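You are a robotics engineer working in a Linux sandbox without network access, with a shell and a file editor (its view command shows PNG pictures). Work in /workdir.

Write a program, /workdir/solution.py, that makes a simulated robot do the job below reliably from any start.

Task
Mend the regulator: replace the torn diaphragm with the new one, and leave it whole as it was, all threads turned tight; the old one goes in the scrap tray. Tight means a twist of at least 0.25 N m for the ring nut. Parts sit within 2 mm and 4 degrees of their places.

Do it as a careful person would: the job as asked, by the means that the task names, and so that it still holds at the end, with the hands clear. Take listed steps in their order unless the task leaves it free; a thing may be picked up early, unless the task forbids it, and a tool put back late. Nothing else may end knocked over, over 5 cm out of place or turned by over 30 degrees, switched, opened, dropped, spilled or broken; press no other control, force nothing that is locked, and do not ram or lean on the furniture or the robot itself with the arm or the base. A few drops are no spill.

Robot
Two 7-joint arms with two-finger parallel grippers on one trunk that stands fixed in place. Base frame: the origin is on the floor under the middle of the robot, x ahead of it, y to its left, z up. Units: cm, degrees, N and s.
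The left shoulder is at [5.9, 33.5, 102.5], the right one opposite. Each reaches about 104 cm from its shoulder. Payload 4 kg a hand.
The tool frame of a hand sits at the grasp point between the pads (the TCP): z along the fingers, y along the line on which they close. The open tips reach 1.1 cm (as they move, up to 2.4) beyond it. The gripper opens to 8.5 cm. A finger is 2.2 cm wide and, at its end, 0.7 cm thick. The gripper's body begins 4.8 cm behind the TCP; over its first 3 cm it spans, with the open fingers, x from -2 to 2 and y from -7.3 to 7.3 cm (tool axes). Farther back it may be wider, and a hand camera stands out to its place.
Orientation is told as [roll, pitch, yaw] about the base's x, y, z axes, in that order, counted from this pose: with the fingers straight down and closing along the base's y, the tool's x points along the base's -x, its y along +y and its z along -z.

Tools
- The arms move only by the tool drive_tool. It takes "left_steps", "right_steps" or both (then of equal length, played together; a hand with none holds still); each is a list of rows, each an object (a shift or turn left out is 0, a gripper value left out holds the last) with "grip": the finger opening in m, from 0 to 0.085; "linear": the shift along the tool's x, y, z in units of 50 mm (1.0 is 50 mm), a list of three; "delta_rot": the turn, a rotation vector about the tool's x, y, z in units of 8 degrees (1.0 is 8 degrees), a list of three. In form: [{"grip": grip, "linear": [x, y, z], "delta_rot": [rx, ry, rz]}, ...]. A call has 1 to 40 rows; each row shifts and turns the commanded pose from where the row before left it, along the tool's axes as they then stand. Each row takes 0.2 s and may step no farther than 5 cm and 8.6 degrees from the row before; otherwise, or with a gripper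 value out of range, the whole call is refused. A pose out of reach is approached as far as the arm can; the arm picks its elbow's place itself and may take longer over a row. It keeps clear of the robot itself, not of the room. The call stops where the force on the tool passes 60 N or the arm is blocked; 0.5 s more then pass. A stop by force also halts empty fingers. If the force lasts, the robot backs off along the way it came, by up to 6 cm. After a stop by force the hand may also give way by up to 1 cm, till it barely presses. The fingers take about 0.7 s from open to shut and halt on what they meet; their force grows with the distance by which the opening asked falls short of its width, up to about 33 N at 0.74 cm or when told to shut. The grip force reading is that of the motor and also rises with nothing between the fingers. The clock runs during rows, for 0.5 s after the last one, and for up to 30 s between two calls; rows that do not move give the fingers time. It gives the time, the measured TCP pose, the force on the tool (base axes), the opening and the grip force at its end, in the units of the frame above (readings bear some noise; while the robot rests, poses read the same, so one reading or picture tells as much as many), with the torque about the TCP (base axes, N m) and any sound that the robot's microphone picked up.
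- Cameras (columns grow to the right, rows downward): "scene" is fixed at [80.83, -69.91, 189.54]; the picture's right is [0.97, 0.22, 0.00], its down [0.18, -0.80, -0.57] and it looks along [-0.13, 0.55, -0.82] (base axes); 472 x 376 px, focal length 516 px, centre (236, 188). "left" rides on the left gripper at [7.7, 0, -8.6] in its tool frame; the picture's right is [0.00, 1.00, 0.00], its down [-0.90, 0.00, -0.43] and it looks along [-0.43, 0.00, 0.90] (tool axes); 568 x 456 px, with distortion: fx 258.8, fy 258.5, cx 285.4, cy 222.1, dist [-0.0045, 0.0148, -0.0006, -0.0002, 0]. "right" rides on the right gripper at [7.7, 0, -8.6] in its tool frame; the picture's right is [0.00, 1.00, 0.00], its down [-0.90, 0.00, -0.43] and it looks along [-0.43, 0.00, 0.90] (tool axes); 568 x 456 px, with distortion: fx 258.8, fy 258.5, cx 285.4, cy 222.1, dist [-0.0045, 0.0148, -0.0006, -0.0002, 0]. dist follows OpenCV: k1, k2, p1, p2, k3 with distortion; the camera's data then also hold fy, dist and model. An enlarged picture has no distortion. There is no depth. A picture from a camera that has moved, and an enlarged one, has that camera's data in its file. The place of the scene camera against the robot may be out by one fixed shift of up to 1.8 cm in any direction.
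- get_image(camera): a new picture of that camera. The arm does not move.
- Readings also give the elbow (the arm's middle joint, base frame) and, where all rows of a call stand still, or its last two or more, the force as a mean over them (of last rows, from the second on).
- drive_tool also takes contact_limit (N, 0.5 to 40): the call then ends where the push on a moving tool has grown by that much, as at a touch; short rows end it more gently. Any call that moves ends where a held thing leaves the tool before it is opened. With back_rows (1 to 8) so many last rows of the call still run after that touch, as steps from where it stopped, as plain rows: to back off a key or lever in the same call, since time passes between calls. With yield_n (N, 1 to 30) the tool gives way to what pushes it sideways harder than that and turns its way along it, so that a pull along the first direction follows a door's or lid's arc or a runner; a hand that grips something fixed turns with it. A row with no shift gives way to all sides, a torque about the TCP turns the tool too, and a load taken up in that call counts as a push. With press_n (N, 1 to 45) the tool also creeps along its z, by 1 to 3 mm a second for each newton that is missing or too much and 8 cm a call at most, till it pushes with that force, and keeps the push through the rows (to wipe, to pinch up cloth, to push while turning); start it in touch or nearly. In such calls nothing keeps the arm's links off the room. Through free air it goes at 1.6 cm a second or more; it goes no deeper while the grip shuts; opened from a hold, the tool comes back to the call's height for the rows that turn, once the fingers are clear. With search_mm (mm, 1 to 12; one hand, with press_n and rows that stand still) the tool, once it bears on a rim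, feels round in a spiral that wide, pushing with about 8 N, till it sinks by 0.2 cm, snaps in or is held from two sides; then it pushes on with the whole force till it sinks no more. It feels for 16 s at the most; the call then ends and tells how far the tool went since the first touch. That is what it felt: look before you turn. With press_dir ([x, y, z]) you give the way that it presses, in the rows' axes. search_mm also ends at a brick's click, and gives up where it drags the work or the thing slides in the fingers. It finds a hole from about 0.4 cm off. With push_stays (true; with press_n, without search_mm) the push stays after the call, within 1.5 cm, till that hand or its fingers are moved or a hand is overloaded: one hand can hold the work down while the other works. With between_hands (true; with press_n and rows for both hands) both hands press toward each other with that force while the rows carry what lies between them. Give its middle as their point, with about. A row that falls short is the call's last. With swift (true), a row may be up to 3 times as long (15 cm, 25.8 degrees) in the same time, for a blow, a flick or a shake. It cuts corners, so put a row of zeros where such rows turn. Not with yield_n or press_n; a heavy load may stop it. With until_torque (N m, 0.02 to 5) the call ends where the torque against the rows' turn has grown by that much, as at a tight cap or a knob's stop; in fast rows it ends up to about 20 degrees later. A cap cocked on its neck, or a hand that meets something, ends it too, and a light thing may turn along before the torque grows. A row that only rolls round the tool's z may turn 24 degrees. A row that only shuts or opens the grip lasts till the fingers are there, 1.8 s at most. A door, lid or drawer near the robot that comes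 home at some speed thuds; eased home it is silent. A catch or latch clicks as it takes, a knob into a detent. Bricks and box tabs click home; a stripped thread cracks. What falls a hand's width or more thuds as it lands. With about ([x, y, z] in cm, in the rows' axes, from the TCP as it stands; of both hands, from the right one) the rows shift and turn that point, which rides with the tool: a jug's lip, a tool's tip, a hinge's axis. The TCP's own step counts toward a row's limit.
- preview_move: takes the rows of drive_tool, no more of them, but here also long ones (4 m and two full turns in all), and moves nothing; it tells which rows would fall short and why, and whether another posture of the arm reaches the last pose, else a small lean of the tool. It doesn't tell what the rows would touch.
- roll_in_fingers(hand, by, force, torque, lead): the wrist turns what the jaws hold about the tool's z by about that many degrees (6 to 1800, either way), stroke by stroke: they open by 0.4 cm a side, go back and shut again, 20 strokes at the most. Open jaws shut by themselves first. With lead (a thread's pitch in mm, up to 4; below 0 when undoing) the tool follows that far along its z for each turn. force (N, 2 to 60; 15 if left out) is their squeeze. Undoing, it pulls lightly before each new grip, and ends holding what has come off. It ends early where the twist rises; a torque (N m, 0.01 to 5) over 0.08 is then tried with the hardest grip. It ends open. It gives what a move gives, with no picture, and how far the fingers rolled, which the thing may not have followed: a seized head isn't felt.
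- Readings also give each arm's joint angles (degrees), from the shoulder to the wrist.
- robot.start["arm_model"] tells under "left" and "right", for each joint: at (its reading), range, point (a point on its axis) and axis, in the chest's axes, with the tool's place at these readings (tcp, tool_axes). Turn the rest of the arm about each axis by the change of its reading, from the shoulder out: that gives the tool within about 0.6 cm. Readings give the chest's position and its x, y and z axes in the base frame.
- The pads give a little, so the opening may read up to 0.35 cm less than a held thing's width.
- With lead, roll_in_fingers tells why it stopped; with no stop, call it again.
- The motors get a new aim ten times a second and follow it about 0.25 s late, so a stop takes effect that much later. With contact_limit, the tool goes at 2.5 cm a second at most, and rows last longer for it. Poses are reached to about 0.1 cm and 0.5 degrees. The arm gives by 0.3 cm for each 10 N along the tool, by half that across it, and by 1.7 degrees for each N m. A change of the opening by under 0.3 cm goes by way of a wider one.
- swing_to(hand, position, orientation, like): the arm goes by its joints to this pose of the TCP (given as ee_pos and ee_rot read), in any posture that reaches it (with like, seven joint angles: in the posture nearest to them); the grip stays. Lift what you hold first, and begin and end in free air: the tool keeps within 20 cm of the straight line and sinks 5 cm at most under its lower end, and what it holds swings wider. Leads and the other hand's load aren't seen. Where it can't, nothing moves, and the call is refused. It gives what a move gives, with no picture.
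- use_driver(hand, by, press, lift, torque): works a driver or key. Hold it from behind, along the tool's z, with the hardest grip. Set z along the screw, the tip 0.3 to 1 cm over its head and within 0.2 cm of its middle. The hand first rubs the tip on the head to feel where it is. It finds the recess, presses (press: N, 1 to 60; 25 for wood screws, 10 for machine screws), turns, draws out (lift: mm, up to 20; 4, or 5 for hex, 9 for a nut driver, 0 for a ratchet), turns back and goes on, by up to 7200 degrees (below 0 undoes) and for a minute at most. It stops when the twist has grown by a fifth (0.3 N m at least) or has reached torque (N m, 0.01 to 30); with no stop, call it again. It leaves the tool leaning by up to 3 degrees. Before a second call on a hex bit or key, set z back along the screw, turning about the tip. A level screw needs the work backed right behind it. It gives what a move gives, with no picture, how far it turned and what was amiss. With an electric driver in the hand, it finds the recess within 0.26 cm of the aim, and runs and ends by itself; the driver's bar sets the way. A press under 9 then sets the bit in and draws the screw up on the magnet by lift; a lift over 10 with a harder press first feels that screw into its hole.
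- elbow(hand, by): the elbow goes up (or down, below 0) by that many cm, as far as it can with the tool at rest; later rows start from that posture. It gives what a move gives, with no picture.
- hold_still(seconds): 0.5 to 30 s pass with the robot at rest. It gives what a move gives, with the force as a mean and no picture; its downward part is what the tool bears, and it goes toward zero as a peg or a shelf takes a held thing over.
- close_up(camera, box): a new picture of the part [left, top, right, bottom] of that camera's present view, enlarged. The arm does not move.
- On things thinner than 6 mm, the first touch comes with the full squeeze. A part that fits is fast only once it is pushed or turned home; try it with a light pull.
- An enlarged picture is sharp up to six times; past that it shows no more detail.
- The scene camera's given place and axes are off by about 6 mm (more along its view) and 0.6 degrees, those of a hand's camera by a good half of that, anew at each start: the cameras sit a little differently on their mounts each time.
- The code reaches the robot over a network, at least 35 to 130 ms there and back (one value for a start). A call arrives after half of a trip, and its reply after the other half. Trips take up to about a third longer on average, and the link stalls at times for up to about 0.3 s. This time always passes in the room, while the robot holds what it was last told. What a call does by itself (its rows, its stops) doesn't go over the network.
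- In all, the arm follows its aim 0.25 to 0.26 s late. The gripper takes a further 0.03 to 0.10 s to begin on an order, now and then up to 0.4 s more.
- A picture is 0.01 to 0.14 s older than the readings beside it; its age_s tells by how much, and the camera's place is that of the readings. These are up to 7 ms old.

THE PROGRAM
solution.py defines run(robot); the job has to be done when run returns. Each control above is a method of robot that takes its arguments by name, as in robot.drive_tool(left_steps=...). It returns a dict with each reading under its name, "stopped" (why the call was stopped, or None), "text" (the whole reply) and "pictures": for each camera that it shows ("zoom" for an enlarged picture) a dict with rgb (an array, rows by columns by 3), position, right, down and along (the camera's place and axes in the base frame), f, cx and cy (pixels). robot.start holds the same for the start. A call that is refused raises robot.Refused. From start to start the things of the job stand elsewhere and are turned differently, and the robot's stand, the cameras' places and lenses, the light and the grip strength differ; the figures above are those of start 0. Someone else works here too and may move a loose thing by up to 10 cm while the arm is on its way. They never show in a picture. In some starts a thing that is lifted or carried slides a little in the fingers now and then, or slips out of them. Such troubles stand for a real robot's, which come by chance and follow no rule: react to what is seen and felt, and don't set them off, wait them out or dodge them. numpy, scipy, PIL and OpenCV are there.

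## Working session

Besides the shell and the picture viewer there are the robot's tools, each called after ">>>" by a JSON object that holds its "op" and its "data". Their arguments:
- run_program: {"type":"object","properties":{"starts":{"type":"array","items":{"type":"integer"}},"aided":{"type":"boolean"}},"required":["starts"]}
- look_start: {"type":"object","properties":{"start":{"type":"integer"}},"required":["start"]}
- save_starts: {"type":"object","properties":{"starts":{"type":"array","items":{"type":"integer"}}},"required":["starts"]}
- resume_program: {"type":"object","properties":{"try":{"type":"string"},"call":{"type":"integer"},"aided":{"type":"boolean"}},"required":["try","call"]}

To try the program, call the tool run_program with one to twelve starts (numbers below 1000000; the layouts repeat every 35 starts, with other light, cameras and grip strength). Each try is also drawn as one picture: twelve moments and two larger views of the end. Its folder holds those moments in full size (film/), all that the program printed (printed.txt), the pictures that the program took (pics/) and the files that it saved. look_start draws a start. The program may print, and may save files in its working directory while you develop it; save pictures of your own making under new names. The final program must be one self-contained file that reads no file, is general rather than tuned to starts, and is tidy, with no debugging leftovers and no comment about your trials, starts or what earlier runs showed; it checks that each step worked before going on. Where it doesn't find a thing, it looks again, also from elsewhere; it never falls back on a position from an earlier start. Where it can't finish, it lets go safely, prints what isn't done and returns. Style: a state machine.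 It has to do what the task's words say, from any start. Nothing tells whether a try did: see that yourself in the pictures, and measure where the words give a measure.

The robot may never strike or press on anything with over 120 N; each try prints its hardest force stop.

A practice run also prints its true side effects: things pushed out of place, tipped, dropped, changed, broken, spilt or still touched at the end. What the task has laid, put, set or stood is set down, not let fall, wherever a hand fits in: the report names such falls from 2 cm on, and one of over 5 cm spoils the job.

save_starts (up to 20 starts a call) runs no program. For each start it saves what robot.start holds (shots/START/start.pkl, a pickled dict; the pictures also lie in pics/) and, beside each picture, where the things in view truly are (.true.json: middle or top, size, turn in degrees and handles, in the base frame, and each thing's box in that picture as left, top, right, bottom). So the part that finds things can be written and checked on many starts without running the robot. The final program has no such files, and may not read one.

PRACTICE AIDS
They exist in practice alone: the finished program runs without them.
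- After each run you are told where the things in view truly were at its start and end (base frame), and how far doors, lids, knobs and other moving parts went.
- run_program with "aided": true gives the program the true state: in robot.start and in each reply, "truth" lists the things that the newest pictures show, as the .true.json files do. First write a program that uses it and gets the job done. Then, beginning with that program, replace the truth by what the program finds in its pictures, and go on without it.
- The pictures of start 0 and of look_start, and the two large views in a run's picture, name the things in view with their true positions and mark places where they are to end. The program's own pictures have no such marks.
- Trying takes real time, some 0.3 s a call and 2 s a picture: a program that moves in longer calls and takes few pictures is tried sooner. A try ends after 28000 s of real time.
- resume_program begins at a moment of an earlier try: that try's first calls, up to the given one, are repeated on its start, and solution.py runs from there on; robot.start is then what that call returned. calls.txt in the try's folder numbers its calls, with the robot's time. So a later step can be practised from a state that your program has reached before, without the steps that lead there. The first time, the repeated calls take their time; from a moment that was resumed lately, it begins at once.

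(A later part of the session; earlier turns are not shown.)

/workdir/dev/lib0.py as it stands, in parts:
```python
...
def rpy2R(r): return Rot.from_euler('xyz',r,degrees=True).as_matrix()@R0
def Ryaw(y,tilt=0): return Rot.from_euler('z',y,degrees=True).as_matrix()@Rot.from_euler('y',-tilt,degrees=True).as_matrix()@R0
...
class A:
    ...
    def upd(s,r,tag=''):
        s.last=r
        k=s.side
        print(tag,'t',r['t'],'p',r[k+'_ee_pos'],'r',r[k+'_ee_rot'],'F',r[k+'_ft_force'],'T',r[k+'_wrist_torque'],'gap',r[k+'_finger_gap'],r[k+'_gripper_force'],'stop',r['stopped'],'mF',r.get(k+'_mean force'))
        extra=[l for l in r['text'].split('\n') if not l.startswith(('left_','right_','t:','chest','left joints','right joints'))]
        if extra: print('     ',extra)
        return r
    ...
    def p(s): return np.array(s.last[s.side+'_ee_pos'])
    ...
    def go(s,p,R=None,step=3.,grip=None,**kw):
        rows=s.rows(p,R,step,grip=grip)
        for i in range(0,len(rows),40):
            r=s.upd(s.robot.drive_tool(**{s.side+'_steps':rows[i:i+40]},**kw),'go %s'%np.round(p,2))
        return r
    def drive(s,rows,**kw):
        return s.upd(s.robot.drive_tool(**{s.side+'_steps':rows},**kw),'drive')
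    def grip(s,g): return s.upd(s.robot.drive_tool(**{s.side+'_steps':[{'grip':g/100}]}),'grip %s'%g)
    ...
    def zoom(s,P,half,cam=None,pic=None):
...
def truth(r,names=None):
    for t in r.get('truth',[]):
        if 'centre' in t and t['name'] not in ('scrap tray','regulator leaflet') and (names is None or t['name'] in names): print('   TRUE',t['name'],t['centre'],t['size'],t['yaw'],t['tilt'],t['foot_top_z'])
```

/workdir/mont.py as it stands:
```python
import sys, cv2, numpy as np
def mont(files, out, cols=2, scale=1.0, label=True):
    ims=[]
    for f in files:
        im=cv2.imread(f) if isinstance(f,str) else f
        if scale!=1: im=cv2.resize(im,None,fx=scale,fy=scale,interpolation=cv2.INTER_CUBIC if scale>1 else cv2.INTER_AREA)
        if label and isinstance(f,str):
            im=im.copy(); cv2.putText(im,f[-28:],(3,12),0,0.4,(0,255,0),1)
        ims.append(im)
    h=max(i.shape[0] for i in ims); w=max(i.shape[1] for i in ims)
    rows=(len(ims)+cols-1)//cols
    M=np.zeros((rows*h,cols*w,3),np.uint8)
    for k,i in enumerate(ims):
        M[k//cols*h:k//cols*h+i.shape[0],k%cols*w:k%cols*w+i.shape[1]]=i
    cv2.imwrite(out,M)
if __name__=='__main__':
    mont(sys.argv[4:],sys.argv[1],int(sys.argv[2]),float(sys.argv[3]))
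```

```bash
cd /workdir; cat runs/009_start0/printed.txt | grep -v '^      \[' | cut -c1-150 | head -32;  python3 mont.py tmp/a.png 3 1 $(ls runs/009_start0/pics/*zoom.png | tail -9)
```

```text
go [57.3 -2.1 88. ] t 172.3 p [57.27, -2.17, 88.1] r [0.1, -0.3, 45.2] F [-0.4, 0.4, 0.4] T [-0.01, -0.01, 0.0] gap 4.0 0.1 stop None mF None
go [57.3 -2.1 83.8] t 173.3 p [57.28, -2.18, 83.78] r [-0.2, 0.1, 45.2] F [-0.2, 0.4, -0.6] T [0.0, 0.01, -0.02] gap 4.0 0.0 stop None mF None
grip 0 t 174.6 p [57.28, -2.16, 83.77] r [-0.2, 0.1, 45.2] F [0.5, -0.6, -0.4] T [0.0, 0.02, 0.01] gap 1.94 32.4 stop None mF [-0.07, -0.05, -0.09]
drive t 176.1 p [57.27, -2.16, 83.87] r [-0.2, 0.1, 45.2] F [0.6, 0.3, -1.0] T [-0.04, 0.0, -0.02] gap 1.94 32.4 stop None mF [0.07, 0.04, 0.0]
drive t 177.5 p [57.26, -2.17, 83.96] r [-0.2, 0.1, 45.2] F [0.4, 0.5, 0.1] T [-0.01, 0.01, 0.0] gap 1.94 32.8 stop None mF [-0.09, 0.27, -0.17]
drive t 178.9 p [57.27, -2.18, 84.06] r [-0.2, 0.1, 45.2] F [0.0, 0.1, 0.0] T [0.0, 0.01, -0.01] gap 1.94 32.5 stop None mF [-0.16, -0.13, -0.08]
drive t 180.3 p [57.26, -2.17, 84.16] r [-0.2, 0.1, 45.2] F [0.3, 0.4, -1.0] T [0.03, 0.02, -0.05] gap 1.94 33.4 stop None mF [-0.01, -0.01, 0.09]
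go [57.3 -2.1 87. ] t 181.5 p [57.37, -2.11, 87.05] r [0.2, -0.2, 44.7] F [-0.3, -0.9, 0.2] T [-0.06, -0.01, 0.01] gap 1.94 32.7 stop None mF None
   TRUE spring [57.4, -2.1, 85.0] [2.0, 2.0, 3.4] -46.0 1 [83.3, 86.7]
   TRUE torn diaphragm [57.3, -2.1, 80.7] [4.2, 4.2, 2.3] -45.0 0 [79.5, 81.8]
go [47.3 -2.1 87. ] t 183.2 p [47.26, -2.14, 87.02] r [-0.1, 0.4, 45.2] F [-0.2, 0.2, -0.1] T [0.0, 0.05, -0.05] gap 1.94 32.9 stop None mF None
go [47.3 -2.1 78.7] t 184.4 p [47.32, -2.11, 78.72] r [0.0, 0.0, 44.7] F [0.6, -0.8, 0.9] T [0.01, -0.01, -0.02] gap 1.94 32.9 stop None mF None
go [47.3 -2.1 77. ] t 186.1 p [47.35, -2.03, 77.72] r [0.0, 0.1, 44.7] F [0.5, -0.1, 1.0] T [0.06, 0.0, -0.03] gap 1.94 32.4 stop stopped in row 5 (le
   TRUE spring [47.4, -2.0, 75.7] [2.0, 2.0, 3.4] -46.0 0 [74.0, 77.4]
grip 4 t 187.2 p [47.35, -2.03, 77.71] r [0.0, 0.1, 44.7] F [-0.3, 0.3, 0.9] T [0.02, 0.0, 0.0] gap 3.96 0.0 stop None mF [0.01, 0.09, 0.16]
go [47.3 -2.1 87. ] t 188.8 p [47.15, -2.12, 86.99] r [0.0, 0.1, 45.2] F [0.4, 0.7, 0.7] T [0.01, 0.01, -0.03] gap 3.96 0.1 stop None mF None
   TRUE spring [47.4, -2.0, 75.7] [2.0, 2.0, 3.4] -46.0 0 [74.0, 77.4]
go [57.3 -2.1 87. ] t 190.6 p [57.4, -2.1, 87.03] r [-0.1, -0.3, 45.2] F [-0.4, 0.0, 0.6] T [0.0, -0.01, 0.0] gap 2.58 0.1 stop None mF None
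go [57.3 -2.1 83.1] t 192.8 p [57.23, -2.09, 83.07] r [0.2, 0.1, 44.7] F [0.0, -0.2, 0.4] T [0.03, -0.03, 0.0] gap 2.58 0.0 stop None mF None
grip 0 t 193.9 p [57.23, -2.11, 83.12] r [0.1, 0.1, 44.7] F [0.2, 0.3, 0.1] T [-0.01, -0.02, -0.01] gap 1.19 32.6 stop None mF [0.05, 0.22, 0.38]
drive t 195.4 p [57.31, -2.1, 83.17] r [0.1, 0.1, 44.7] F [0.0, -1.1, 0.2] T [-0.02, 0.01, -0.01] gap 1.19 32.5 stop None mF [0.06, -0.52, -0.36]
drive t 196.8 p [57.3, -2.1, 83.27] r [0.1, 0.1, 44.7] F [-1.1, -0.7, 0.2] T [-0.03, 0.0, -0.02] gap 1.19 32.5 stop None mF [-0.25, -0.35, -0.28]
drive t 198.2 p [57.29, -2.11, 83.39] r [0.1, 0.1, 44.7] F [-0.7, 0.1, -0.1] T [0.03, 0.02, 0.0] gap 1.19 32.7 stop None mF [-0.31, 0.09, -0.27]
drive t 199.7 p [57.28, -2.1, 83.49] r [0.2, 0.1, 44.7] F [0.6, 0.8, 1.5] T [-0.03, 0.0, -0.02] gap 1.19 32.9 stop None mF [-0.16, 0.19, -0.01]
go [57.3 -2.1 87. ] t 201.1 p [57.31, -2.05, 86.98] r [0.1, 0.0, 45.2] F [0.3, 0.8, -0.6] T [0.02, 0.01, -0.02] gap 1.19 32.6 stop None mF None
   TRUE torn diaphragm [57.3, -2.0, 84.6] [4.2, 4.2, 2.3] -45.0 0 [83.4, 85.7]
go [ 66 -11  87] t 203.3 p [64.38, -9.38, 87.1] r [-0.6, -0.1, 45.3] F [-0.4, 0.0, -0.6] T [-0.06, 0.01, -0.05] gap 1.19 33.1 stop None mF None
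go [ 66.  -11.   78.2] t 205.1 p [64.92, -10.06, 82.5] r [-0.6, -0.3, 44.8] F [0.8, 0.7, 0.7] T [0.02, -0.01, -0.03] gap 1.19 32.7 stop None mF None
go [ 66 -11  77] t 208.7 p [65.32, -10.41, 79.63] r [-0.8, 0.0, 45.3] F [1.0, 0.2, -0.1] T [0.0, -0.01, -0.01] gap 1.19 32.8 stop None mF None
   TRUE torn diaphragm [65.4, -10.4, 77.2] [4.2, 4.2, 2.3] -45.0 1 [76.1, 78.4]
grip 4 t 210.2 p [65.32, -10.41, 79.64] r [-0.8, 0.0, 45.3] F [0.2, 0.2, -0.1] T [0.03, -0.01, 0.01] gap 4.06 0.0 stop None mF [0.14, -0.07, -0.12]
go [ 66 -11  87] t 211.4 p [65.31, -10.41, 80.89] r [-1.1, -0.2, 44.9] F [0.2, 1.8, 0.3] T [0.03, -0.03, -0.01] gap 8.48 0.0 stop None mF None
```

View /workdir/tmp/a.png

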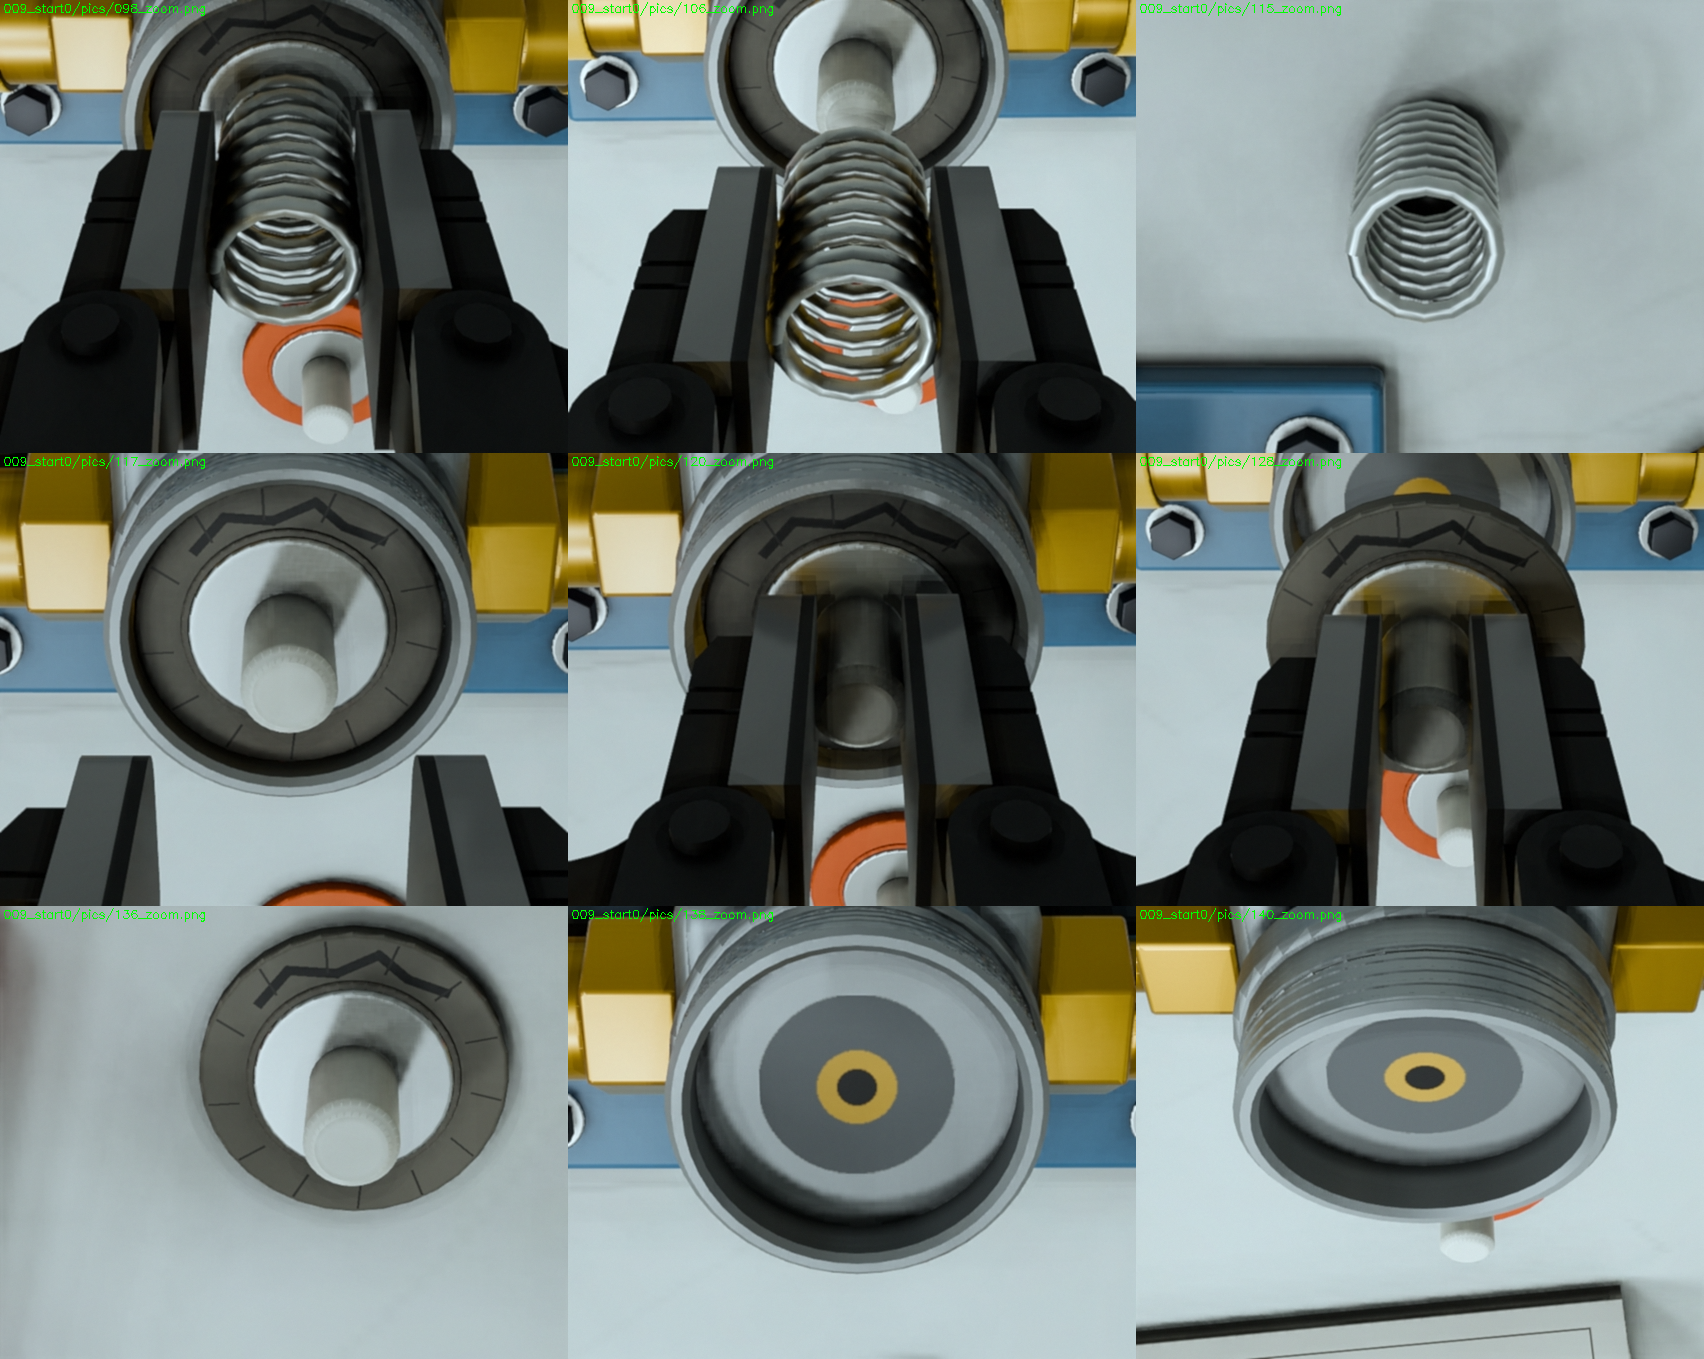

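```bash
cd /workdir; cat > dev/e1.py <<'EOF'
def run(robot):
    a=A(robot,'left')
    C=np.array([57.3,-2.1,0]); Y=Ryaw(45)
    def T(n=None): truth(robot.get_image(camera='left'),n)
    def fine(p,**k):
        a.go(p,Y,**k); a.go(p,Y)
    D=np.array([64,6,0])
    a.go(D+[0,0,87],Y,grip=3)
    fine(D+[0,0,77.5])
    a.grip(0)
    a.go(D+[0,0,84.5],Y); a.zoom(a.p+[0,0,-2.5],3)
    fine(C+[0,0,84.5]); T(['diaphragm'])
    a.go(C+[0,0,82.5],Y,step=0.3,contact_limit=4); T(['diaphragm'])
    for i in range(3): a.drive([{'linear':[0,0,0.02]},{},{},{}])
    a.grip(2.6)
    a.go(C+[0,0,87],Y);  T(['diaphragm']); a.zoom(C+[0,0,80],3)
    S=np.array([47.4,-2.0,0])
    a.go(S+[0,0,87],Y,grip=4)
    fine(S+[0,0,77.7]); a.grip(0)
    a.go(S+[0,0,86.3],Y)
    fine(C+[0,0,86.3]); T(['spring'])
    a.go(C+[0,0,83.3],Y,step=0.3,contact_limit=4); T(['spring'])
    a.grip(4)
    a.go(C+[0,0,88],Y);  T(['diaphragm','spring']); a.zoom(C+[0,0,81],3)
    B=np.array([48.5,6.9,0])
    a.go(B+[0,0,88],Y,grip=5)
    fine(B+[0,0,78.5]); a.grip(0)
    a.go(B+[0,0,89.5],Y)
    fine(C+[0,0,89.5]); T(['bonnet','ring nut']);a.zoom(C+[0,0,85],4)
    a.go(C+[0,0,84],Y,step=0.3,contact_limit=6); T()
    for i in range(3): a.drive([{'linear':[0,0,0.02]},{},{},{}])
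    T()
    a.grip(8.5)
    T()
EOF
cat dev/lib0.py dev/e1.py > solution.py; tail -1 runs/009_start0/calls.txt
```

```text
122 220.8 s drive_tool
```

>>> {"op": "resume_program", "data": {"try": "009_start0", "call": 122, "aided": true}}

```text
start 0: the program ran to its end; ended at 272 s after 49 calls; force stops 0; side effects: none; picture: runs/010_start0/film.png
truly, at the start (base frame, cm): diaphragm middle [64.0, 6.0, 75.1], turned -63.0 degrees; bonnet middle [57.3, -2.1, 82.3], turned -45.0 degrees; ring nut middle [57.3, -2.1, 80.2], turned -45.0 degrees; scrap tray top [74.4, -18.2, 74.4], turned -59.0 degrees; scrap tray middle [74.4, -18.2, 75.2], turned -59.0 degrees
truly, at the end (base frame, cm): diaphragm middle [57.3, -2.1, 80.7], turned -63.0 degrees; bonnet middle [57.3, -2.1, 82.3], turned -67.0 degrees; ring nut middle [57.3, -2.1, 80.8], turned 25.0 degrees; torn diaphragm middle [65.4, -10.5, 75.1], turned -45.0 degrees; scrap tray top [74.4, -18.2, 74.4], turned -59.0 degrees; scrap tray middle [74.4, -18.2, 75.2], turned -59.0 degrees; regulator leaflet middle [87.8, 9.3, 87.3], turned -34.0 degrees
 -0.04, -0.03] gap 2.99 32.4 stop None mF None
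go [57.3 -2.1 89.5] t 260.7 p [57.33, -2.06, 89.47] r [0.1, 0.1, 45.1] F [0.0, -0.6, -2.1] T [0.03, 0.02, -0.01] gap 2.99 32.6 stop None mF None
   TRUE bonnet [57.3, -2.1, 87.3] [4.2, 4.2, 4.7] -67.0 0 [84.9, 89.7]
   TRUE ring nut [57.3, -2.1, 85.2] [5.7, 5.7, 1.6] 26.0 0 [84.4, 86.1]
go [57.3 -2.1 84. ] t 265.4 p [57.32, -2.06, 84.46] r [0.1, -0.2, 44.8] F [-0.2, -0.1, -1.1] T [0.01, -0.02, -0.02] gap 2.99 32.9 stop stopped in row 19 (left hand): the force on the tool changed by as much as was asked; the commanded pose now lies on the row's line, as far along as the tool got mF None
      ["stopped in row 19 (left hand): the force on the tool changed by as much as was asked; the commanded pose now lies on the row's line, as far along as the tool got"]
   TRUE diaphragm [57.3, -2.1, 80.7] [4.2, 4.2, 2.3] -63.0 0 [79.5, 81.8]
   TRUE spring [57.3, -2.0, 81.8] [2.0, 2.0, 3.4] -46.0 0 [80.1, 83.5]
   TRUE bonnet [57.3, -2.1, 82.3] [4.2, 4.2, 4.7] -67.0 0 [79.9, 84.6]
   TRUE ring nut [57.3, -2.1, 80.8] [5.7, 5.7, 1.6] 25.0 0 [80.0, 81.6]
   TRUE torn diaphragm [65.4, -10.5, 75.1] [4.2, 4.2, 2.3] -45.0 0 [74.0, 76.3]
drive t 266.9 p [57.32, -2.08, 84.46] r [0.1, -0.2, 44.8] F [0.0, 0.5, 1.9] T [0.02, 0.0, -0.01] gap 2.99 32.7 stop None mF [-0.38, -0.02, 0.86]
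drive t 268.4 p [57.32, -2.09, 84.46] r [0.1, -0.2, 44.8] F [0.6, -0.6, 2.3] T [0.05, 0.05, -0.02] gap 2.99 32.6 stop None mF [-0.41, -0.02, 2.4]
drive t 269.8 p [57.32, -2.09, 84.45] r [0.1, -0.3, 44.8] F [0.2, 0.2, 4.1] T [0.1, 0.03, -0.04] gap 2.99 32.9 stop None mF [-0.24, 0.18, 4.02]
   TRUE diaphragm [57.3, -2.1, 80.7] [4.2, 4.2, 2.3] -63.0 0 [79.5, 81.8]
   TRUE spring [57.3, -2.0, 81.8] [2.0, 2.0, 3.4] -46.0 0 [80.1, 83.5]
   TRUE bonnet [57.3, -2.1, 82.3] [4.2, 4.2, 4.7] -67.0 0 [79.9, 84.6]
   TRUE ring nut [57.3, -2.1, 80.8] [5.7, 5.7, 1.6] 25.0 0 [80.0, 81.6]
   TRUE torn diaphragm [65.4, -10.5, 75.1] [4.2, 4.2, 2.3] -45.0 0 [74.0, 76.3]
grip 8.5 t 271.7 p [57.31, -2.06, 84.42] r [0.1, -0.2, 44.8] F [-0.6, -0.2, 0.2] T [0.03, -0.02, -0.01] gap 8.53 0.0 stop None mF [0.08, -0.1, 0.24]
   TRUE diaphragm [57.3, -2.1, 80.7] [4.2, 4.2, 2.3] -63.0 0 [79.5, 81.8]
   TRUE spring [57.3, -2.0, 81.8] [2.0, 2.0, 3.4] -46.0 0 [80.1, 83.5]
   TRUE bonnet [57.3, -2.1, 82.3] [4.2, 4.2, 4.7] -67.0 0 [79.9, 84.6]
   TRUE ring nut [57.3, -2.1, 80.8] [5.7, 5.7, 1.6] 25.0 0 [80.0, 81.6]
   TRUE torn diaphragm [65.4, -10.5, 75.1] [4.2, 4.2, 2.3] -45.0 0 [74.0, 76.3]
```

```bash
cd /workdir; cat runs/010_start0/printed.txt | grep -v '^      \[' | cut -c1-150 | head -38
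```

```text
go [64  6 87] t 221.7 p [63.96, 5.83, 87.03] r [-0.2, 0.2, 45.1] F [-0.4, -1.0, -0.6] T [0.07, -0.04, -0.02] gap 2.99 0.0 stop None mF None
go [64.   6.  77.5] t 223.1 p [64.11, 6.1, 77.49] r [0.2, -0.3, 45.1] F [0.1, -0.5, 0.3] T [0.04, -0.01, -0.01] gap 2.99 0.1 stop None mF None
go [64.   6.  77.5] t 223.9 p [64.01, 6.03, 77.43] r [-0.2, -0.1, 45.2] F [0.5, -0.6, -0.4] T [-0.01, -0.01, -0.01] gap 2.99 0.0 stop None mF None
grip 0 t 225.1 p [63.99, 6.06, 77.46] r [-0.2, -0.1, 45.2] F [-0.6, -0.2, 0.6] T [0.0, 0.02, 0.0] gap 1.18 32.3 stop None mF [0.15, 0.17, 0.16]
go [64.   6.  84.5] t 226.4 p [63.97, 6.03, 84.57] r [0.0, 0.3, 44.6] F [-0.3, 0.5, 0.6] T [-0.03, 0.02, 0.0] gap 1.18 32.6 stop None mF None
go [57.3 -2.1 84.5] t 227.9 p [57.45, -2.26, 84.47] r [0.2, -0.5, 45.4] F [0.2, 0.5, 0.4] T [-0.01, -0.03, 0.0] gap 1.18 32.8 stop None mF None
go [57.3 -2.1 84.5] t 228.7 p [57.28, -2.05, 84.46] r [0.0, 0.4, 44.9] F [0.2, 0.8, 0.4] T [0.03, 0.0, -0.01] gap 1.18 32.5 stop None mF None
   TRUE diaphragm [57.3, -2.1, 82.1] [4.2, 4.2, 2.3] -63.0 1 [81.0, 83.3]
go [57.3 -2.1 82.5] t 230.5 p [57.27, -2.1, 83.69] r [-0.2, 0.0, 44.8] F [-0.2, 0.1, 1.3] T [-0.03, 0.01, 0.03] gap 1.18 32.6 stop stopped in row 5 (l
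   TRUE diaphragm [57.3, -2.1, 81.4] [4.2, 4.2, 2.3] -63.0 0 [80.2, 82.5]
drive t 232.1 p [57.25, -2.08, 83.69] r [-0.3, 0.0, 44.8] F [-0.4, -2.9, 2.1] T [-0.05, -0.04, -0.05] gap 1.18 33.5 stop None mF [0.25, -1.89, 1.87]
drive t 233.5 p [57.24, -2.09, 83.68] r [-0.4, -0.1, 44.8] F [0.4, -2.6, 4.4] T [0.01, -0.01, -0.01] gap 1.18 33.1 stop None mF [0.1, -2.66, 3.46]
drive t 234.9 p [57.23, -2.09, 83.41] r [-0.3, 0.1, 44.8] F [0.9, -2.9, 1.8] T [0.0, -0.01, -0.03] gap 1.18 32.4 stop None mF [0.31, -2.67, 2.8]
grip 2.6 t 235.9 p [57.33, -2.06, 83.37] r [-0.3, 0.1, 44.8] F [-0.1, 0.1, 0.9] T [0.04, 0.02, 0.0] gap 2.64 0.0 stop None mF [0.11, -0.54, 0.39]
go [57.3 -2.1 87. ] t 236.9 p [57.31, -2.07, 86.97] r [0.1, -0.2, 44.8] F [0.3, 0.2, -1.1] T [-0.03, -0.07, 0.0] gap 2.64 0.0 stop None mF None
   TRUE diaphragm [57.3, -2.1, 80.7] [4.2, 4.2, 2.3] -63.0 0 [79.5, 81.8]
go [47.4 -2.  87. ] t 238.6 p [47.32, -1.96, 87.11] r [0.0, -0.2, 45.3] F [0.2, -0.2, 0.1] T [0.02, 0.0, 0.02] gap 4.02 0.1 stop None mF None
go [47.4 -2.  77.7] t 240.0 p [47.45, -2.14, 77.7] r [-0.1, 0.2, 44.8] F [-0.1, -0.9, 0.5] T [0.02, 0.01, 0.02] gap 4.02 0.1 stop None mF None
go [47.4 -2.  77.7] t 240.8 p [47.35, -1.96, 77.72] r [-0.1, 0.2, 45.3] F [0.0, 0.9, 0.1] T [0.01, -0.02, -0.01] gap 4.02 0.1 stop None mF None
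grip 0 t 242.0 p [47.36, -1.96, 77.72] r [-0.1, 0.2, 45.3] F [-0.7, -0.5, -0.5] T [-0.01, 0.01, 0.0] gap 1.96 32.8 stop None mF [0.19, 0.04, 0.2]
go [47.4 -2.  86.3] t 243.2 p [47.39, -2.04, 86.26] r [0.2, -0.1, 44.8] F [0.1, 0.0, -0.7] T [0.01, 0.0, -0.01] gap 1.96 32.2 stop None mF None
go [57.3 -2.1 86.3] t 244.7 p [57.32, -2.04, 86.23] r [0.3, 0.0, 44.8] F [-0.7, 0.1, -0.3] T [-0.01, -0.04, 0.02] gap 1.96 32.6 stop None mF None
go [57.3 -2.1 86.3] t 245.5 p [57.36, -2.2, 86.44] r [-0.3, 0.1, 45.3] F [-0.1, 0.5, -0.3] T [0.02, 0.01, -0.01] gap 1.96 33.3 stop None mF None
   TRUE spring [57.4, -2.2, 84.4] [2.0, 2.0, 3.4] -45.0 0 [82.7, 86.1]
go [57.3 -2.1 83.3] t 248.5 p [57.22, -2.04, 83.75] r [0.0, -0.1, 45.0] F [-0.1, 0.1, 0.3] T [-0.02, 0.0, 0.02] gap 1.96 32.6 stop stopped in row 11 (
   TRUE spring [57.2, -2.0, 81.8] [2.0, 2.0, 3.4] -45.0 0 [80.1, 83.5]
grip 4 t 249.6 p [57.22, -2.04, 83.75] r [0.0, -0.1, 45.0] F [-0.2, -0.4, 0.1] T [0.02, 0.01, 0.02] gap 4.07 0.0 stop None mF [-0.25, -0.24, 0.1]
go [57.3 -2.1 88. ] t 250.6 p [57.23, -2.16, 87.94] r [0.0, -0.1, 45.0] F [0.4, -0.7, -0.3] T [0.01, 0.0, 0.01] gap 4.07 0.0 stop None mF None
   TRUE diaphragm [57.3, -2.1, 80.7] [4.2, 4.2, 2.3] -63.0 0 [79.5, 81.8]
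   TRUE spring [57.2, -2.0, 81.8] [2.0, 2.0, 3.4] -45.0 0 [80.1, 83.5]
go [48.5  6.9 88. ] t 252.5 p [48.52, 6.98, 88.09] r [-0.1, -0.1, 45.0] F [-1.3, 0.0, 0.1] T [0.0, -0.03, 0.0] gap 5.08 0.1 stop None mF None
go [48.5  6.9 78.5] t 254.0 p [48.43, 6.87, 78.44] r [0.1, 0.3, 44.9] F [-0.2, -0.6, 0.4] T [0.03, 0.02, -0.01] gap 5.08 0.1 stop None mF None
go [48.5  6.9 78.5] t 254.8 p [48.63, 6.85, 78.52] r [0.0, 0.3, 45.0] F [0.0, -0.4, 0.1] T [0.0, -0.04, -0.03] gap 5.08 0.0 stop None mF None
grip 0 t 256.6 p [48.6, 6.84, 78.54] r [0.2, -0.3, 45.0] F [-0.2, 0.0, -0.5] T [0.02, 0.0, 0.02] gap 2.99 32.6 stop None mF [-0.23, 0.04, -0.06]
go [48.5  6.9 89.5] t 258.1 p [48.57, 7.01, 89.51] r [-0.4, 0.3, 45.0] F [0.1, -0.2, -1.7] T [0.0, -0.01, -0.03] gap 2.99 32.9 stop None mF None
go [57.3 -2.1 89.5] t 259.9 p [57.21, -2.09, 89.46] r [0.1, 0.0, 45.1] F [-0.3, 0.6, -1.7] T [-0.01, -0.04, -0.03] gap 2.99 32.4 stop None mF None
go [57.3 -2.1 89.5] t 260.7 p [57.33, -2.06, 89.47] r [0.1, 0.1, 45.1] F [0.0, -0.6, -2.1] T [0.03, 0.02, -0.01] gap 2.99 32.6 stop None mF None
   TRUE bonnet [57.3, -2.1, 87.3] [4.2, 4.2, 4.7] -67.0 0 [84.9, 89.7]
```

```bash
cd /workdir; cat > dev/e1.py <<'EOF'
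def run(robot):
    a=A(robot,'left')
    C=np.array([57.3,-2.1,0]); Y=Ryaw(45)
    def T(n=None): truth(robot.get_image(camera='left'),n)
    print(a.last['left_joint angles'])
    z=81.75
    for k in range(6):
        a.go(C+[0,0,a.p[2]],Ryaw(170)); a.go(C+[0,0,a.p[2]],Ryaw(260))
        a.go(C+[0,0,z],Ryaw(260))
        a.grip(0)
        if k==0: a.drive([{'linear':[0,0,0.02]},{},{}])
        r=a.drive([{'delta_rot':[0,0,1.0],'linear':[0,0,0.2*8/360/5]}]*30,until_torque=0.2)
        T(['ring nut'])
        if r['stopped']: break
        z-=0.2*240/360
        a.grip(7.2)
    for i in range(5):
        a.drive([{'delta_rot':[0,0,0.125]},{},{}]); T(['ring nut'])
        if abs(a.last['left_wrist_torque'][2])>0.5: break
    a.grip(8.5)
    a.go(a.p+[0,0,8])
    for i in range(4): a.drive([{'linear':[0.02,0,0]}])
    for i in range(4): a.drive([{'linear':[0.02,0,0]},{},{}])
    for i in range(4): a.drive([{'linear':[0.04,0,0]},{},{}])
    for i in range(4): a.drive([{'linear':[0.1,0,0]},{},{}])
    for i in range(4): a.drive([{'delta_rot':[0,0,0.03]},{},{}])
EOF
cat dev/lib0.py dev/e1.py > solution.py; tail -1 runs/010_start0/calls.txt
```

```text
171 271.9 s get_image
```

>>> {"op": "resume_program", "data": {"try": "010_start0", "call": 171, "aided": true}}

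```text
start 0: the program ran to its end; ended at 393 s after 67 calls; force stops 0; side effects: none; picture: runs/011_start0/film.png
truly, at the start (base frame, cm): diaphragm middle [64.0, 6.0, 75.1], turned -63.0 degrees; bonnet middle [57.3, -2.1, 82.3], turned -45.0 degrees; ring nut middle [57.3, -2.1, 80.2], turned -45.0 degrees; scrap tray top [74.4, -18.2, 74.4], turned -59.0 degrees; scrap tray middle [74.4, -18.2, 75.2], turned -59.0 degrees
truly, at the end (base frame, cm): bonnet middle [57.3, -2.1, 82.3], turned -67.0 degrees; ring nut middle [57.3, -2.1, 80.2], turned 10.0 degrees; torn diaphragm middle [65.4, -10.5, 75.1], turned -45.0 degrees; scrap tray top [74.4, -18.2, 74.4], turned -59.0 degrees; scrap tray middle [74.4, -18.2, 75.2], turned -59.0 degrees; regulator leaflet middle [87.8, 9.3, 87.3], turned -34.0 degrees
01, -0.01, -0.02] gap 8.53 0.0 stop None mF None
drive t 373.8 p [57.5, -2.43, 89.17] r [0.0, 0.0, 126.3] F [-0.2, -0.1, 0.3] T [-0.01, 0.01, 0.0] gap 8.53 0.1 stop None mF None
drive t 375.0 p [57.56, -2.57, 89.11] r [0.0, 0.0, 126.3] F [0.0, 1.1, -0.4] T [0.0, -0.02, 0.01] gap 8.53 0.1 stop None mF [0.03, -0.01, 0.05]
drive t 376.2 p [57.68, -2.64, 89.12] r [0.0, 0.0, 126.3] F [0.3, -0.2, 0.6] T [0.02, -0.01, -0.01] gap 8.53 0.0 stop None mF [0.34, -0.07, 0.01]
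drive t 377.4 p [57.7, -2.68, 89.14] r [0.0, 0.0, 126.3] F [1.1, -0.1, 0.2] T [0.01, 0.01, -0.01] gap 8.53 0.1 stop None mF [-0.14, -0.19, 0.03]
drive t 378.6 p [57.71, -2.75, 89.12] r [0.0, 0.0, 126.3] F [1.3, -0.2, 1.4] T [0.04, -0.02, 0.01] gap 8.53 0.2 stop None mF [-0.05, 0.01, 0.16]
drive t 379.9 p [57.86, -2.94, 89.11] r [0.0, 0.0, 126.3] F [-0.1, -0.8, 0.3] T [0.03, -0.01, 0.05] gap 8.53 0.1 stop None mF [-0.06, 0.08, -0.11]
drive t 381.1 p [57.98, -3.01, 89.1] r [0.0, 0.0, 126.3] F [0.0, 0.0, -0.5] T [-0.06, 0.0, 0.01] gap 8.53 0.0 stop None mF [0.19, 0.05, -0.19]
drive t 382.3 p [58.17, -3.24, 89.15] r [0.0, 0.0, 126.3] F [1.4, 0.5, 1.0] T [0.01, 0.02, 0.03] gap 8.53 0.1 stop None mF [0.19, -0.08, 0.04]
drive t 383.5 p [58.27, -3.4, 89.11] r [0.0, 0.0, 126.3] F [-0.6, 0.3, -0.5] T [0.0, 0.01, 0.03] gap 8.53 0.0 stop None mF [-0.17, -0.09, -0.13]
drive t 384.7 p [58.54, -3.8, 89.16] r [0.0, 0.0, 126.3] F [-0.7, 0.0, -0.1] T [0.0, -0.01, 0.02] gap 8.53 0.0 stop None mF [0.17, -0.12, 0.09]
drive t 385.9 p [58.87, -4.21, 89.09] r [0.0, 0.0, 126.3] F [-0.2, 0.9, 0.2] T [-0.03, -0.01, 0.02] gap 8.53 0.0 stop None mF [0.39, -0.28, -0.1]
drive t 387.1 p [59.17, -4.62, 89.13] r [0.0, 0.0, 126.3] F [-0.1, -0.3, 0.2] T [0.0, -0.01, 0.0] gap 8.53 0.1 stop None mF [0.05, 0.23, 0.05]
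drive t 388.3 p [59.41, -5.04, 89.08] r [0.0, 0.0, 126.3] F [-0.1, 0.5, -0.3] T [0.01, 0.02, 0.0] gap 8.53 0.1 stop None mF [-0.07, -0.32, -0.07]
drive t 389.6 p [59.41, -5.04, 89.12] r [0.0, 0.0, 126.3] F [0.2, -0.2, 0.6] T [-0.01, -0.05, 0.0] gap 8.53 0.1 stop None mF [-0.08, 0.0, -0.15]
drive t 390.8 p [59.41, -5.04, 89.11] r [0.0, 0.0, 125.8] F [-0.3, 0.8, 0.2] T [0.01, 0.04, -0.01] gap 8.53 0.1 stop None mF [0.51, -0.18, 0.3]
drive t 392.0 p [59.41, -5.04, 89.11] r [0.0, 0.0, 125.8] F [-0.2, 0.0, -0.1] T [0.05, 0.0, 0.03] gap 8.53 0.1 stop None mF [-0.11, -0.12, -0.34]
drive t 393.2 p [59.41, -5.04, 89.11] r [0.0, 0.0, 125.8] F [-0.2, -0.7, -0.5] T [-0.02, 0.04, -0.01] gap 8.53 0.1 stop None mF [-0.42, -0.01, -0.04]
```

```bash
cd /workdir; cat runs/011_start0/printed.txt | grep -v '^      \[' | grep -v '^go' | cut -c1-170 | head -36
```

```text
[31.7, 52.8, -6.1, 61.1, 5.6, 66.3, 97.5]
grip 0 t 281.3 p [57.3, -2.09, 81.84] r [-0.2, 0.1, -100.1] F [-4.3, 1.7, 3.1] T [-0.03, -0.09, 0.02] gap 5.68 32.6 stop None mF [-2.88, 1.47, 1.66]
drive t 282.5 p [57.3, -2.09, 81.84] r [-0.2, 0.1, -100.1] F [-4.5, 2.0, 2.9] T [-0.03, -0.02, 0.02] gap 5.68 32.3 stop None mF [-5.08, 2.54, 3.89]
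drive t 289.1 p [57.25, -2.12, 81.7] r [-0.1, -0.1, 20.0] F [-3.5, 2.4, 1.6] T [-0.04, -0.03, 0.04] gap 5.68 32.6 stop None mF None
   TRUE ring nut [57.3, -2.1, 80.7] [5.7, 5.7, 1.6] 146.0 0 [79.9, 81.5]
grip 7.2 t 290.7 p [57.25, -2.11, 81.71] r [-0.1, -0.1, 20.0] F [0.5, 0.6, -0.1] T [-0.01, 0.01, 0.02] gap 7.21 0.0 stop None mF [-0.22, -0.11, -0.1]
grip 0 t 300.7 p [57.27, -2.08, 81.77] r [-0.1, 0.2, -100.1] F [-0.2, -0.1, 3.1] T [0.04, -0.01, 0.03] gap 5.7 32.6 stop None mF [-0.33, 0.16, 1.8]
drive t 307.3 p [57.23, -2.1, 81.64] r [-0.1, 0.0, 19.7] F [-3.2, -1.7, -0.3] T [-0.19, -0.04, 0.01] gap 5.7 32.8 stop None mF None
   TRUE ring nut [57.3, -2.1, 80.6] [5.7, 5.7, 1.6] -94.0 0 [79.8, 81.4]
grip 7.2 t 308.4 p [57.36, -2.07, 81.63] r [-0.1, 0.0, 19.7] F [0.8, 0.3, -0.9] T [0.01, 0.01, -0.03] gap 7.22 0.2 stop None mF [-0.63, 0.09, 0.47]
grip 0 t 318.4 p [57.25, -2.2, 81.48] r [0.0, 0.3, -100.1] F [0.8, -1.0, -0.2] T [-0.01, 0.04, -0.02] gap 5.66 32.1 stop None mF [0.04, -0.06, 0.16]
drive t 325.8 p [57.32, -2.09, 81.32] r [0.1, -0.1, 19.8] F [0.1, 0.1, 0.0] T [-0.08, -0.01, 0.01] gap 5.64 32.3 stop None mF None
   TRUE ring nut [57.3, -2.1, 80.4] [5.7, 5.7, 1.6] 26.0 0 [79.6, 81.2]
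grip 7.2 t 328.0 p [57.33, -2.08, 81.41] r [0.1, -0.1, 19.8] F [0.2, 0.1, -0.5] T [-0.02, 0.02, -0.02] gap 7.2 0.0 stop None mF [0.04, -0.15, -2.0]
grip 0 t 338.0 p [57.29, -2.1, 81.39] r [-0.6, -0.1, -100.0] F [-3.3, 0.1, 0.2] T [-0.13, -0.34, 0.05] gap 5.68 32.5 stop None mF [-1.77, 0.12, 1.56]
drive t 344.6 p [57.29, -2.1, 81.18] r [0.1, 0.2, 19.8] F [-2.2, -1.6, -0.2] T [0.17, 0.08, 0.04] gap 5.68 31.8 stop None mF None
   TRUE ring nut [57.3, -2.1, 80.3] [5.7, 5.7, 1.6] 146.0 0 [79.5, 81.1]
grip 7.2 t 345.9 p [57.37, -2.12, 81.35] r [0.1, 0.3, 19.9] F [-0.8, 0.5, 1.1] T [0.0, 0.04, 0.05] gap 7.2 0.1 stop None mF [-0.57, -0.1, -0.99]
grip 0 t 355.7 p [57.29, -2.06, 81.23] r [-0.2, 0.4, -100.4] F [-2.6, 1.3, 0.3] T [-0.14, -0.31, 0.0] gap 5.65 32.2 stop None mF [-1.67, 0.23, 0.48]
drive t 359.8 p [57.3, -2.13, 81.09] r [0.0, 0.1, 130.9] F [-1.1, -0.5, -1.1] T [0.0, 0.34, -0.26] gap 5.65 31.5 stop stopped in row 18 (left hand): the torque grew by th
   TRUE ring nut [57.3, -2.1, 80.2] [5.7, 5.7, 1.6] 14.0 0 [79.4, 81.0]
drive t 361.1 p [57.3, -2.13, 81.09] r [0.1, 0.1, 130.7] F [-0.7, -1.1, -0.4] T [0.22, -0.36, 0.49] gap 5.65 32.0 stop None mF [-0.85, -0.35, 0.19]
   TRUE ring nut [57.3, -2.1, 80.2] [5.7, 5.7, 1.6] 13.0 0 [79.4, 81.0]
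drive t 362.4 p [57.3, -2.13, 81.08] r [0.1, 0.0, 129.8] F [-0.2, -0.1, 0.3] T [-0.4, 0.64, -0.15] gap 5.65 32.1 stop None mF [-0.49, -0.4, 0.25]
   TRUE ring nut [57.3, -2.1, 80.2] [5.7, 5.7, 1.6] 12.0 0 [79.4, 81.0]
drive t 363.8 p [57.3, -2.13, 81.07] r [0.1, 0.0, 128.8] F [-1.6, -0.1, 0.6] T [0.37, -0.66, 0.17] gap 5.65 31.9 stop None mF [-0.03, -0.41, 0.47]
   TRUE ring nut [57.3, -2.1, 80.2] [5.7, 5.7, 1.6] 12.0 0 [79.4, 81.0]
drive t 365.1 p [57.3, -2.13, 81.06] r [0.0, 0.0, 127.9] F [-1.6, -0.4, 0.7] T [0.33, -0.62, 0.22] gap 5.65 31.9 stop None mF [-0.35, -0.32, 0.48]
   TRUE ring nut [57.3, -2.1, 80.2] [5.7, 5.7, 1.6] 11.0 0 [79.4, 81.0]
drive t 367.2 p [57.3, -2.12, 81.06] r [0.0, 0.0, 126.8] F [0.5, -1.2, 0.4] T [0.28, -0.57, 0.57] gap 5.65 32.1 stop None mF [0.24, -0.43, -0.13]
   TRUE ring nut [57.3, -2.1, 80.2] [5.7, 5.7, 1.6] 10.0 0 [79.4, 81.0]
grip 8.5 t 369.3 p [57.31, -2.13, 81.13] r [0.0, 0.0, 126.3] F [0.4, 1.4, -0.2] T [0.01, 0.02, 0.01] gap 8.53 0.0 stop None mF [-0.09, -0.12, -0.57]
drive t 371.4 p [57.35, -2.24, 89.18] r [0.0, 0.0, 126.3] F [-0.7, 0.3, -0.2] T [0.0, -0.03, -0.01] gap 8.53 0.1 stop None mF None
drive t 372.2 p [57.39, -2.34, 89.18] r [0.0, 0.0, 126.3] F [1.0, 0.5, 0.2] T [0.01, -0.02, 0.02] gap 8.53 0.1 stop None mF None
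drive t 373.0 p [57.52, -2.44, 89.16] r [0.0, 0.0, 126.3] F [0.2, -0.2, 0.1] T [0.01, -0.01, -0.02] gap 8.53 0.0 stop None mF None
drive t 373.8 p [57.5, -2.43, 89.17] r [0.0, 0.0, 126.3] F [-0.2, -0.1, 0.3] T [-0.01, 0.01, 0.0] gap 8.53 0.1 stop None mF None
```

```bash
cd /workdir; cat > dev/e1.py <<'EOF'
def run(robot):
    rng=np.random.default_rng(0)
    p=np.array(robot.start['left_ee_pos']); R=rpy2R(robot.start['left_ee_rot'])
    def mv(d,n,tail=0,rot=0,**k):
        nonlocal p,R
        rows=[]
        for i in range(n):
            rows.append({'linear':(R.T@d/n/5).tolist(),'delta_rot':[0,0,rot/n/8]})
            R=R@Rot.from_euler('z',rot/n,degrees=True).as_matrix()
        r=robot.drive_tool(left_steps=rows+[{}]*tail,**k)
        p=p+d
        return np.r_[np.array(r['left_ee_pos'])-p,np.degrees(Rot.from_matrix(rpy2R(r['left_ee_rot'])@R.T).as_rotvec())]
    np.set_printoptions(precision=2,suppress=True,linewidth=200)
    mv(np.array([10,-10,-10.]),6,rot=-40)
    for name,L,n,tail,rot,k in [('3cm',3,1,0,0,{}),('3cm10',3,10,0,0,{}),('3cm+tail',3,1,5,0,{}),('3cmrot',3,1,0,2,{}),('.3',.3,1,0,0,{}),('.1',.1,1,0,0,{}),('.05',.05,1,0,0,{}),('.02',.02,1,0,0,{}),('1cm/20',1,20,0,0,{}),('1cm cl',1,3,0,0,{'contact_limit':5})]:
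        E=[]
        for i in range(5):
            d=rng.normal(size=3); d*=L/np.linalg.norm(d)
            E.append(mv(d,n,tail,rot,**k)); E.append(mv(-d,n,tail,-rot,**k))
        E=np.array(E); print(name,'mean',E.mean(0),'sd',E.std(0))
        if L<=.1: print(E[:,:3].T)
EOF
cat dev/lib0.py dev/e1.py > solution.py
```

```text
(no output)
```

>>> {"op": "run_program", "data": {"starts": [0], "aided": true}}

```text
start 0: the program ran to its end; ended at 154 s after 101 calls; force stops 0; side effects: none; picture: runs/012_start0/film.png
truly, at the start (base frame, cm): diaphragm middle [64.0, 6.0, 75.1], turned -63.0 degrees; bonnet middle [57.3, -2.1, 82.3], turned -45.0 degrees; ring nut middle [57.3, -2.1, 80.2], turned -45.0 degrees; scrap tray top [74.4, -18.2, 74.4], turned -59.0 degrees; scrap tray middle [74.4, -18.2, 75.2], turned -59.0 degrees
truly, at the end (base frame, cm): diaphragm middle [64.0, 6.0, 75.1], turned -63.0 degrees; bonnet middle [57.3, -2.1, 82.3], turned -45.0 degrees; ring nut middle [57.3, -2.1, 80.2], turned -45.0 degrees; scrap tray top [74.4, -18.2, 74.4], turned -59.0 degrees; regulator leaflet middle [87.8, 9.3, 87.3], turned -34.0 degrees; scrap tray middle [74.4, -18.2, 75.2], turned -59.0 degrees
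3cm mean [ 0.05 -0.02 -0.   -0.03  0.17 -0.06] sd [0.04 0.03 0.05 0.08 0.1  0.05]
3cm10 mean [ 0.   -0.01  0.01 -0.02  0.17 -0.09] sd [0.04 0.04 0.04 0.03 0.05 0.03]
3cm+tail mean [ 0.07  0.03  0.05  0.01  0.14 -0.1 ] sd [0.05 0.04 0.05 0.   0.   0.  ]
3cmrot mean [ 0.08 -0.    0.03 -0.06 -0.04  0.04] sd [0.03 0.06 0.04 0.16 0.08 0.12]
.3 mean [ 0.03  0.04  0.03 -0.19 -0.11  0.  ] sd [0.06 0.02 0.02 0.03 0.05 0.  ]
.1 mean [ 0.04  0.04  0.02 -0.17 -0.11  0.  ] sd [0.03 0.02 0.04 0.03 0.04 0.  ]
[[ 0.06  0.07  0.07 -0.01  0.05  0.    0.07  0.    0.04  0.02]
 [ 0.04  0.04  0.06  0.02  0.07  0.03 -0.    0.02  0.08  0.03]
 [-0.03  0.   -0.01  0.02  0.1   0.02  0.06  0.01  0.06 -0.02]]
.05 mean [ 0.03  0.03 -0.   -0.16 -0.12  0.  ] sd [0.01 0.02 0.02 0.02 0.02 0.  ]
[[ 0.03  0.02  0.05  0.02  0.01  0.02  0.06  0.02  0.03  0.02]
 [-0.02  0.03  0.02  0.03  0.05  0.03  0.02  0.03  0.07  0.03]
 [ 0.02  0.   -0.04  0.    0.05  0.   -0.03  0.   -0.03  0.  ]]
.02 mean [ 0.01  0.   -0.01 -0.17 -0.11  0.  ] sd [0.01 0.04 0.01 0.03 0.03 0.  ]
[[ 0.04  0.02  0.04  0.02  0.    0.01  0.    0.01 -0.01  0.  ]
 [ 0.04  0.03  0.03  0.03 -0.05 -0.05 -0.04 -0.06  0.04  0.04]
 [-0.01  0.    0.    0.   -0.02 -0.01 -0.02  0.   -0.02 -0.01]]
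1cm/20 mean [-0.    0.05  0.02 -0.17 -0.11  0.  ] sd [0.06 0.04 0.05 0.03 0.04 0.  ]
1cm cl mean [ 0.02  0.01 -0.01 -0.19 -0.1   0.  ] sd [0.04 0.04 0.03 0.03 0.05 0.  ]
```

```bash
cd /workdir; grep -n "drive_tool" runs/011_start0/calls.txt | sed -n '/35[0-9]\.[0-9] s/p' ; cat > dev/e1.py <<'EOF'
def run(robot):
    a=A(robot,'left')
    def T(n=None): truth(robot.get_image(camera='left'),n)
    r=a.upd(robot.roll_in_fingers(hand='left',by=400,force=30,lead=2,torque=0.4),'roll')
    T(['ring nut'])
    a.grip(0)
    for i in range(10):
        r=a.drive([{'delta_rot':[0,0,0.06]},{},{}])
        q=np.array([robot.drive_tool(left_steps=[{}])['left_wrist_torque'] for k in range(8)])
        print(q[:,2],q.mean(0).round(2))
        T(['ring nut'])
EOF
cat dev/lib0.py dev/e1.py > solution.py
```

```text
201:201 350.3 s drive_tool
202:202 353.4 s drive_tool
203:203 354.2 s drive_tool
204:204 355.7 s drive_tool
205:205 359.8 s drive_tool
```

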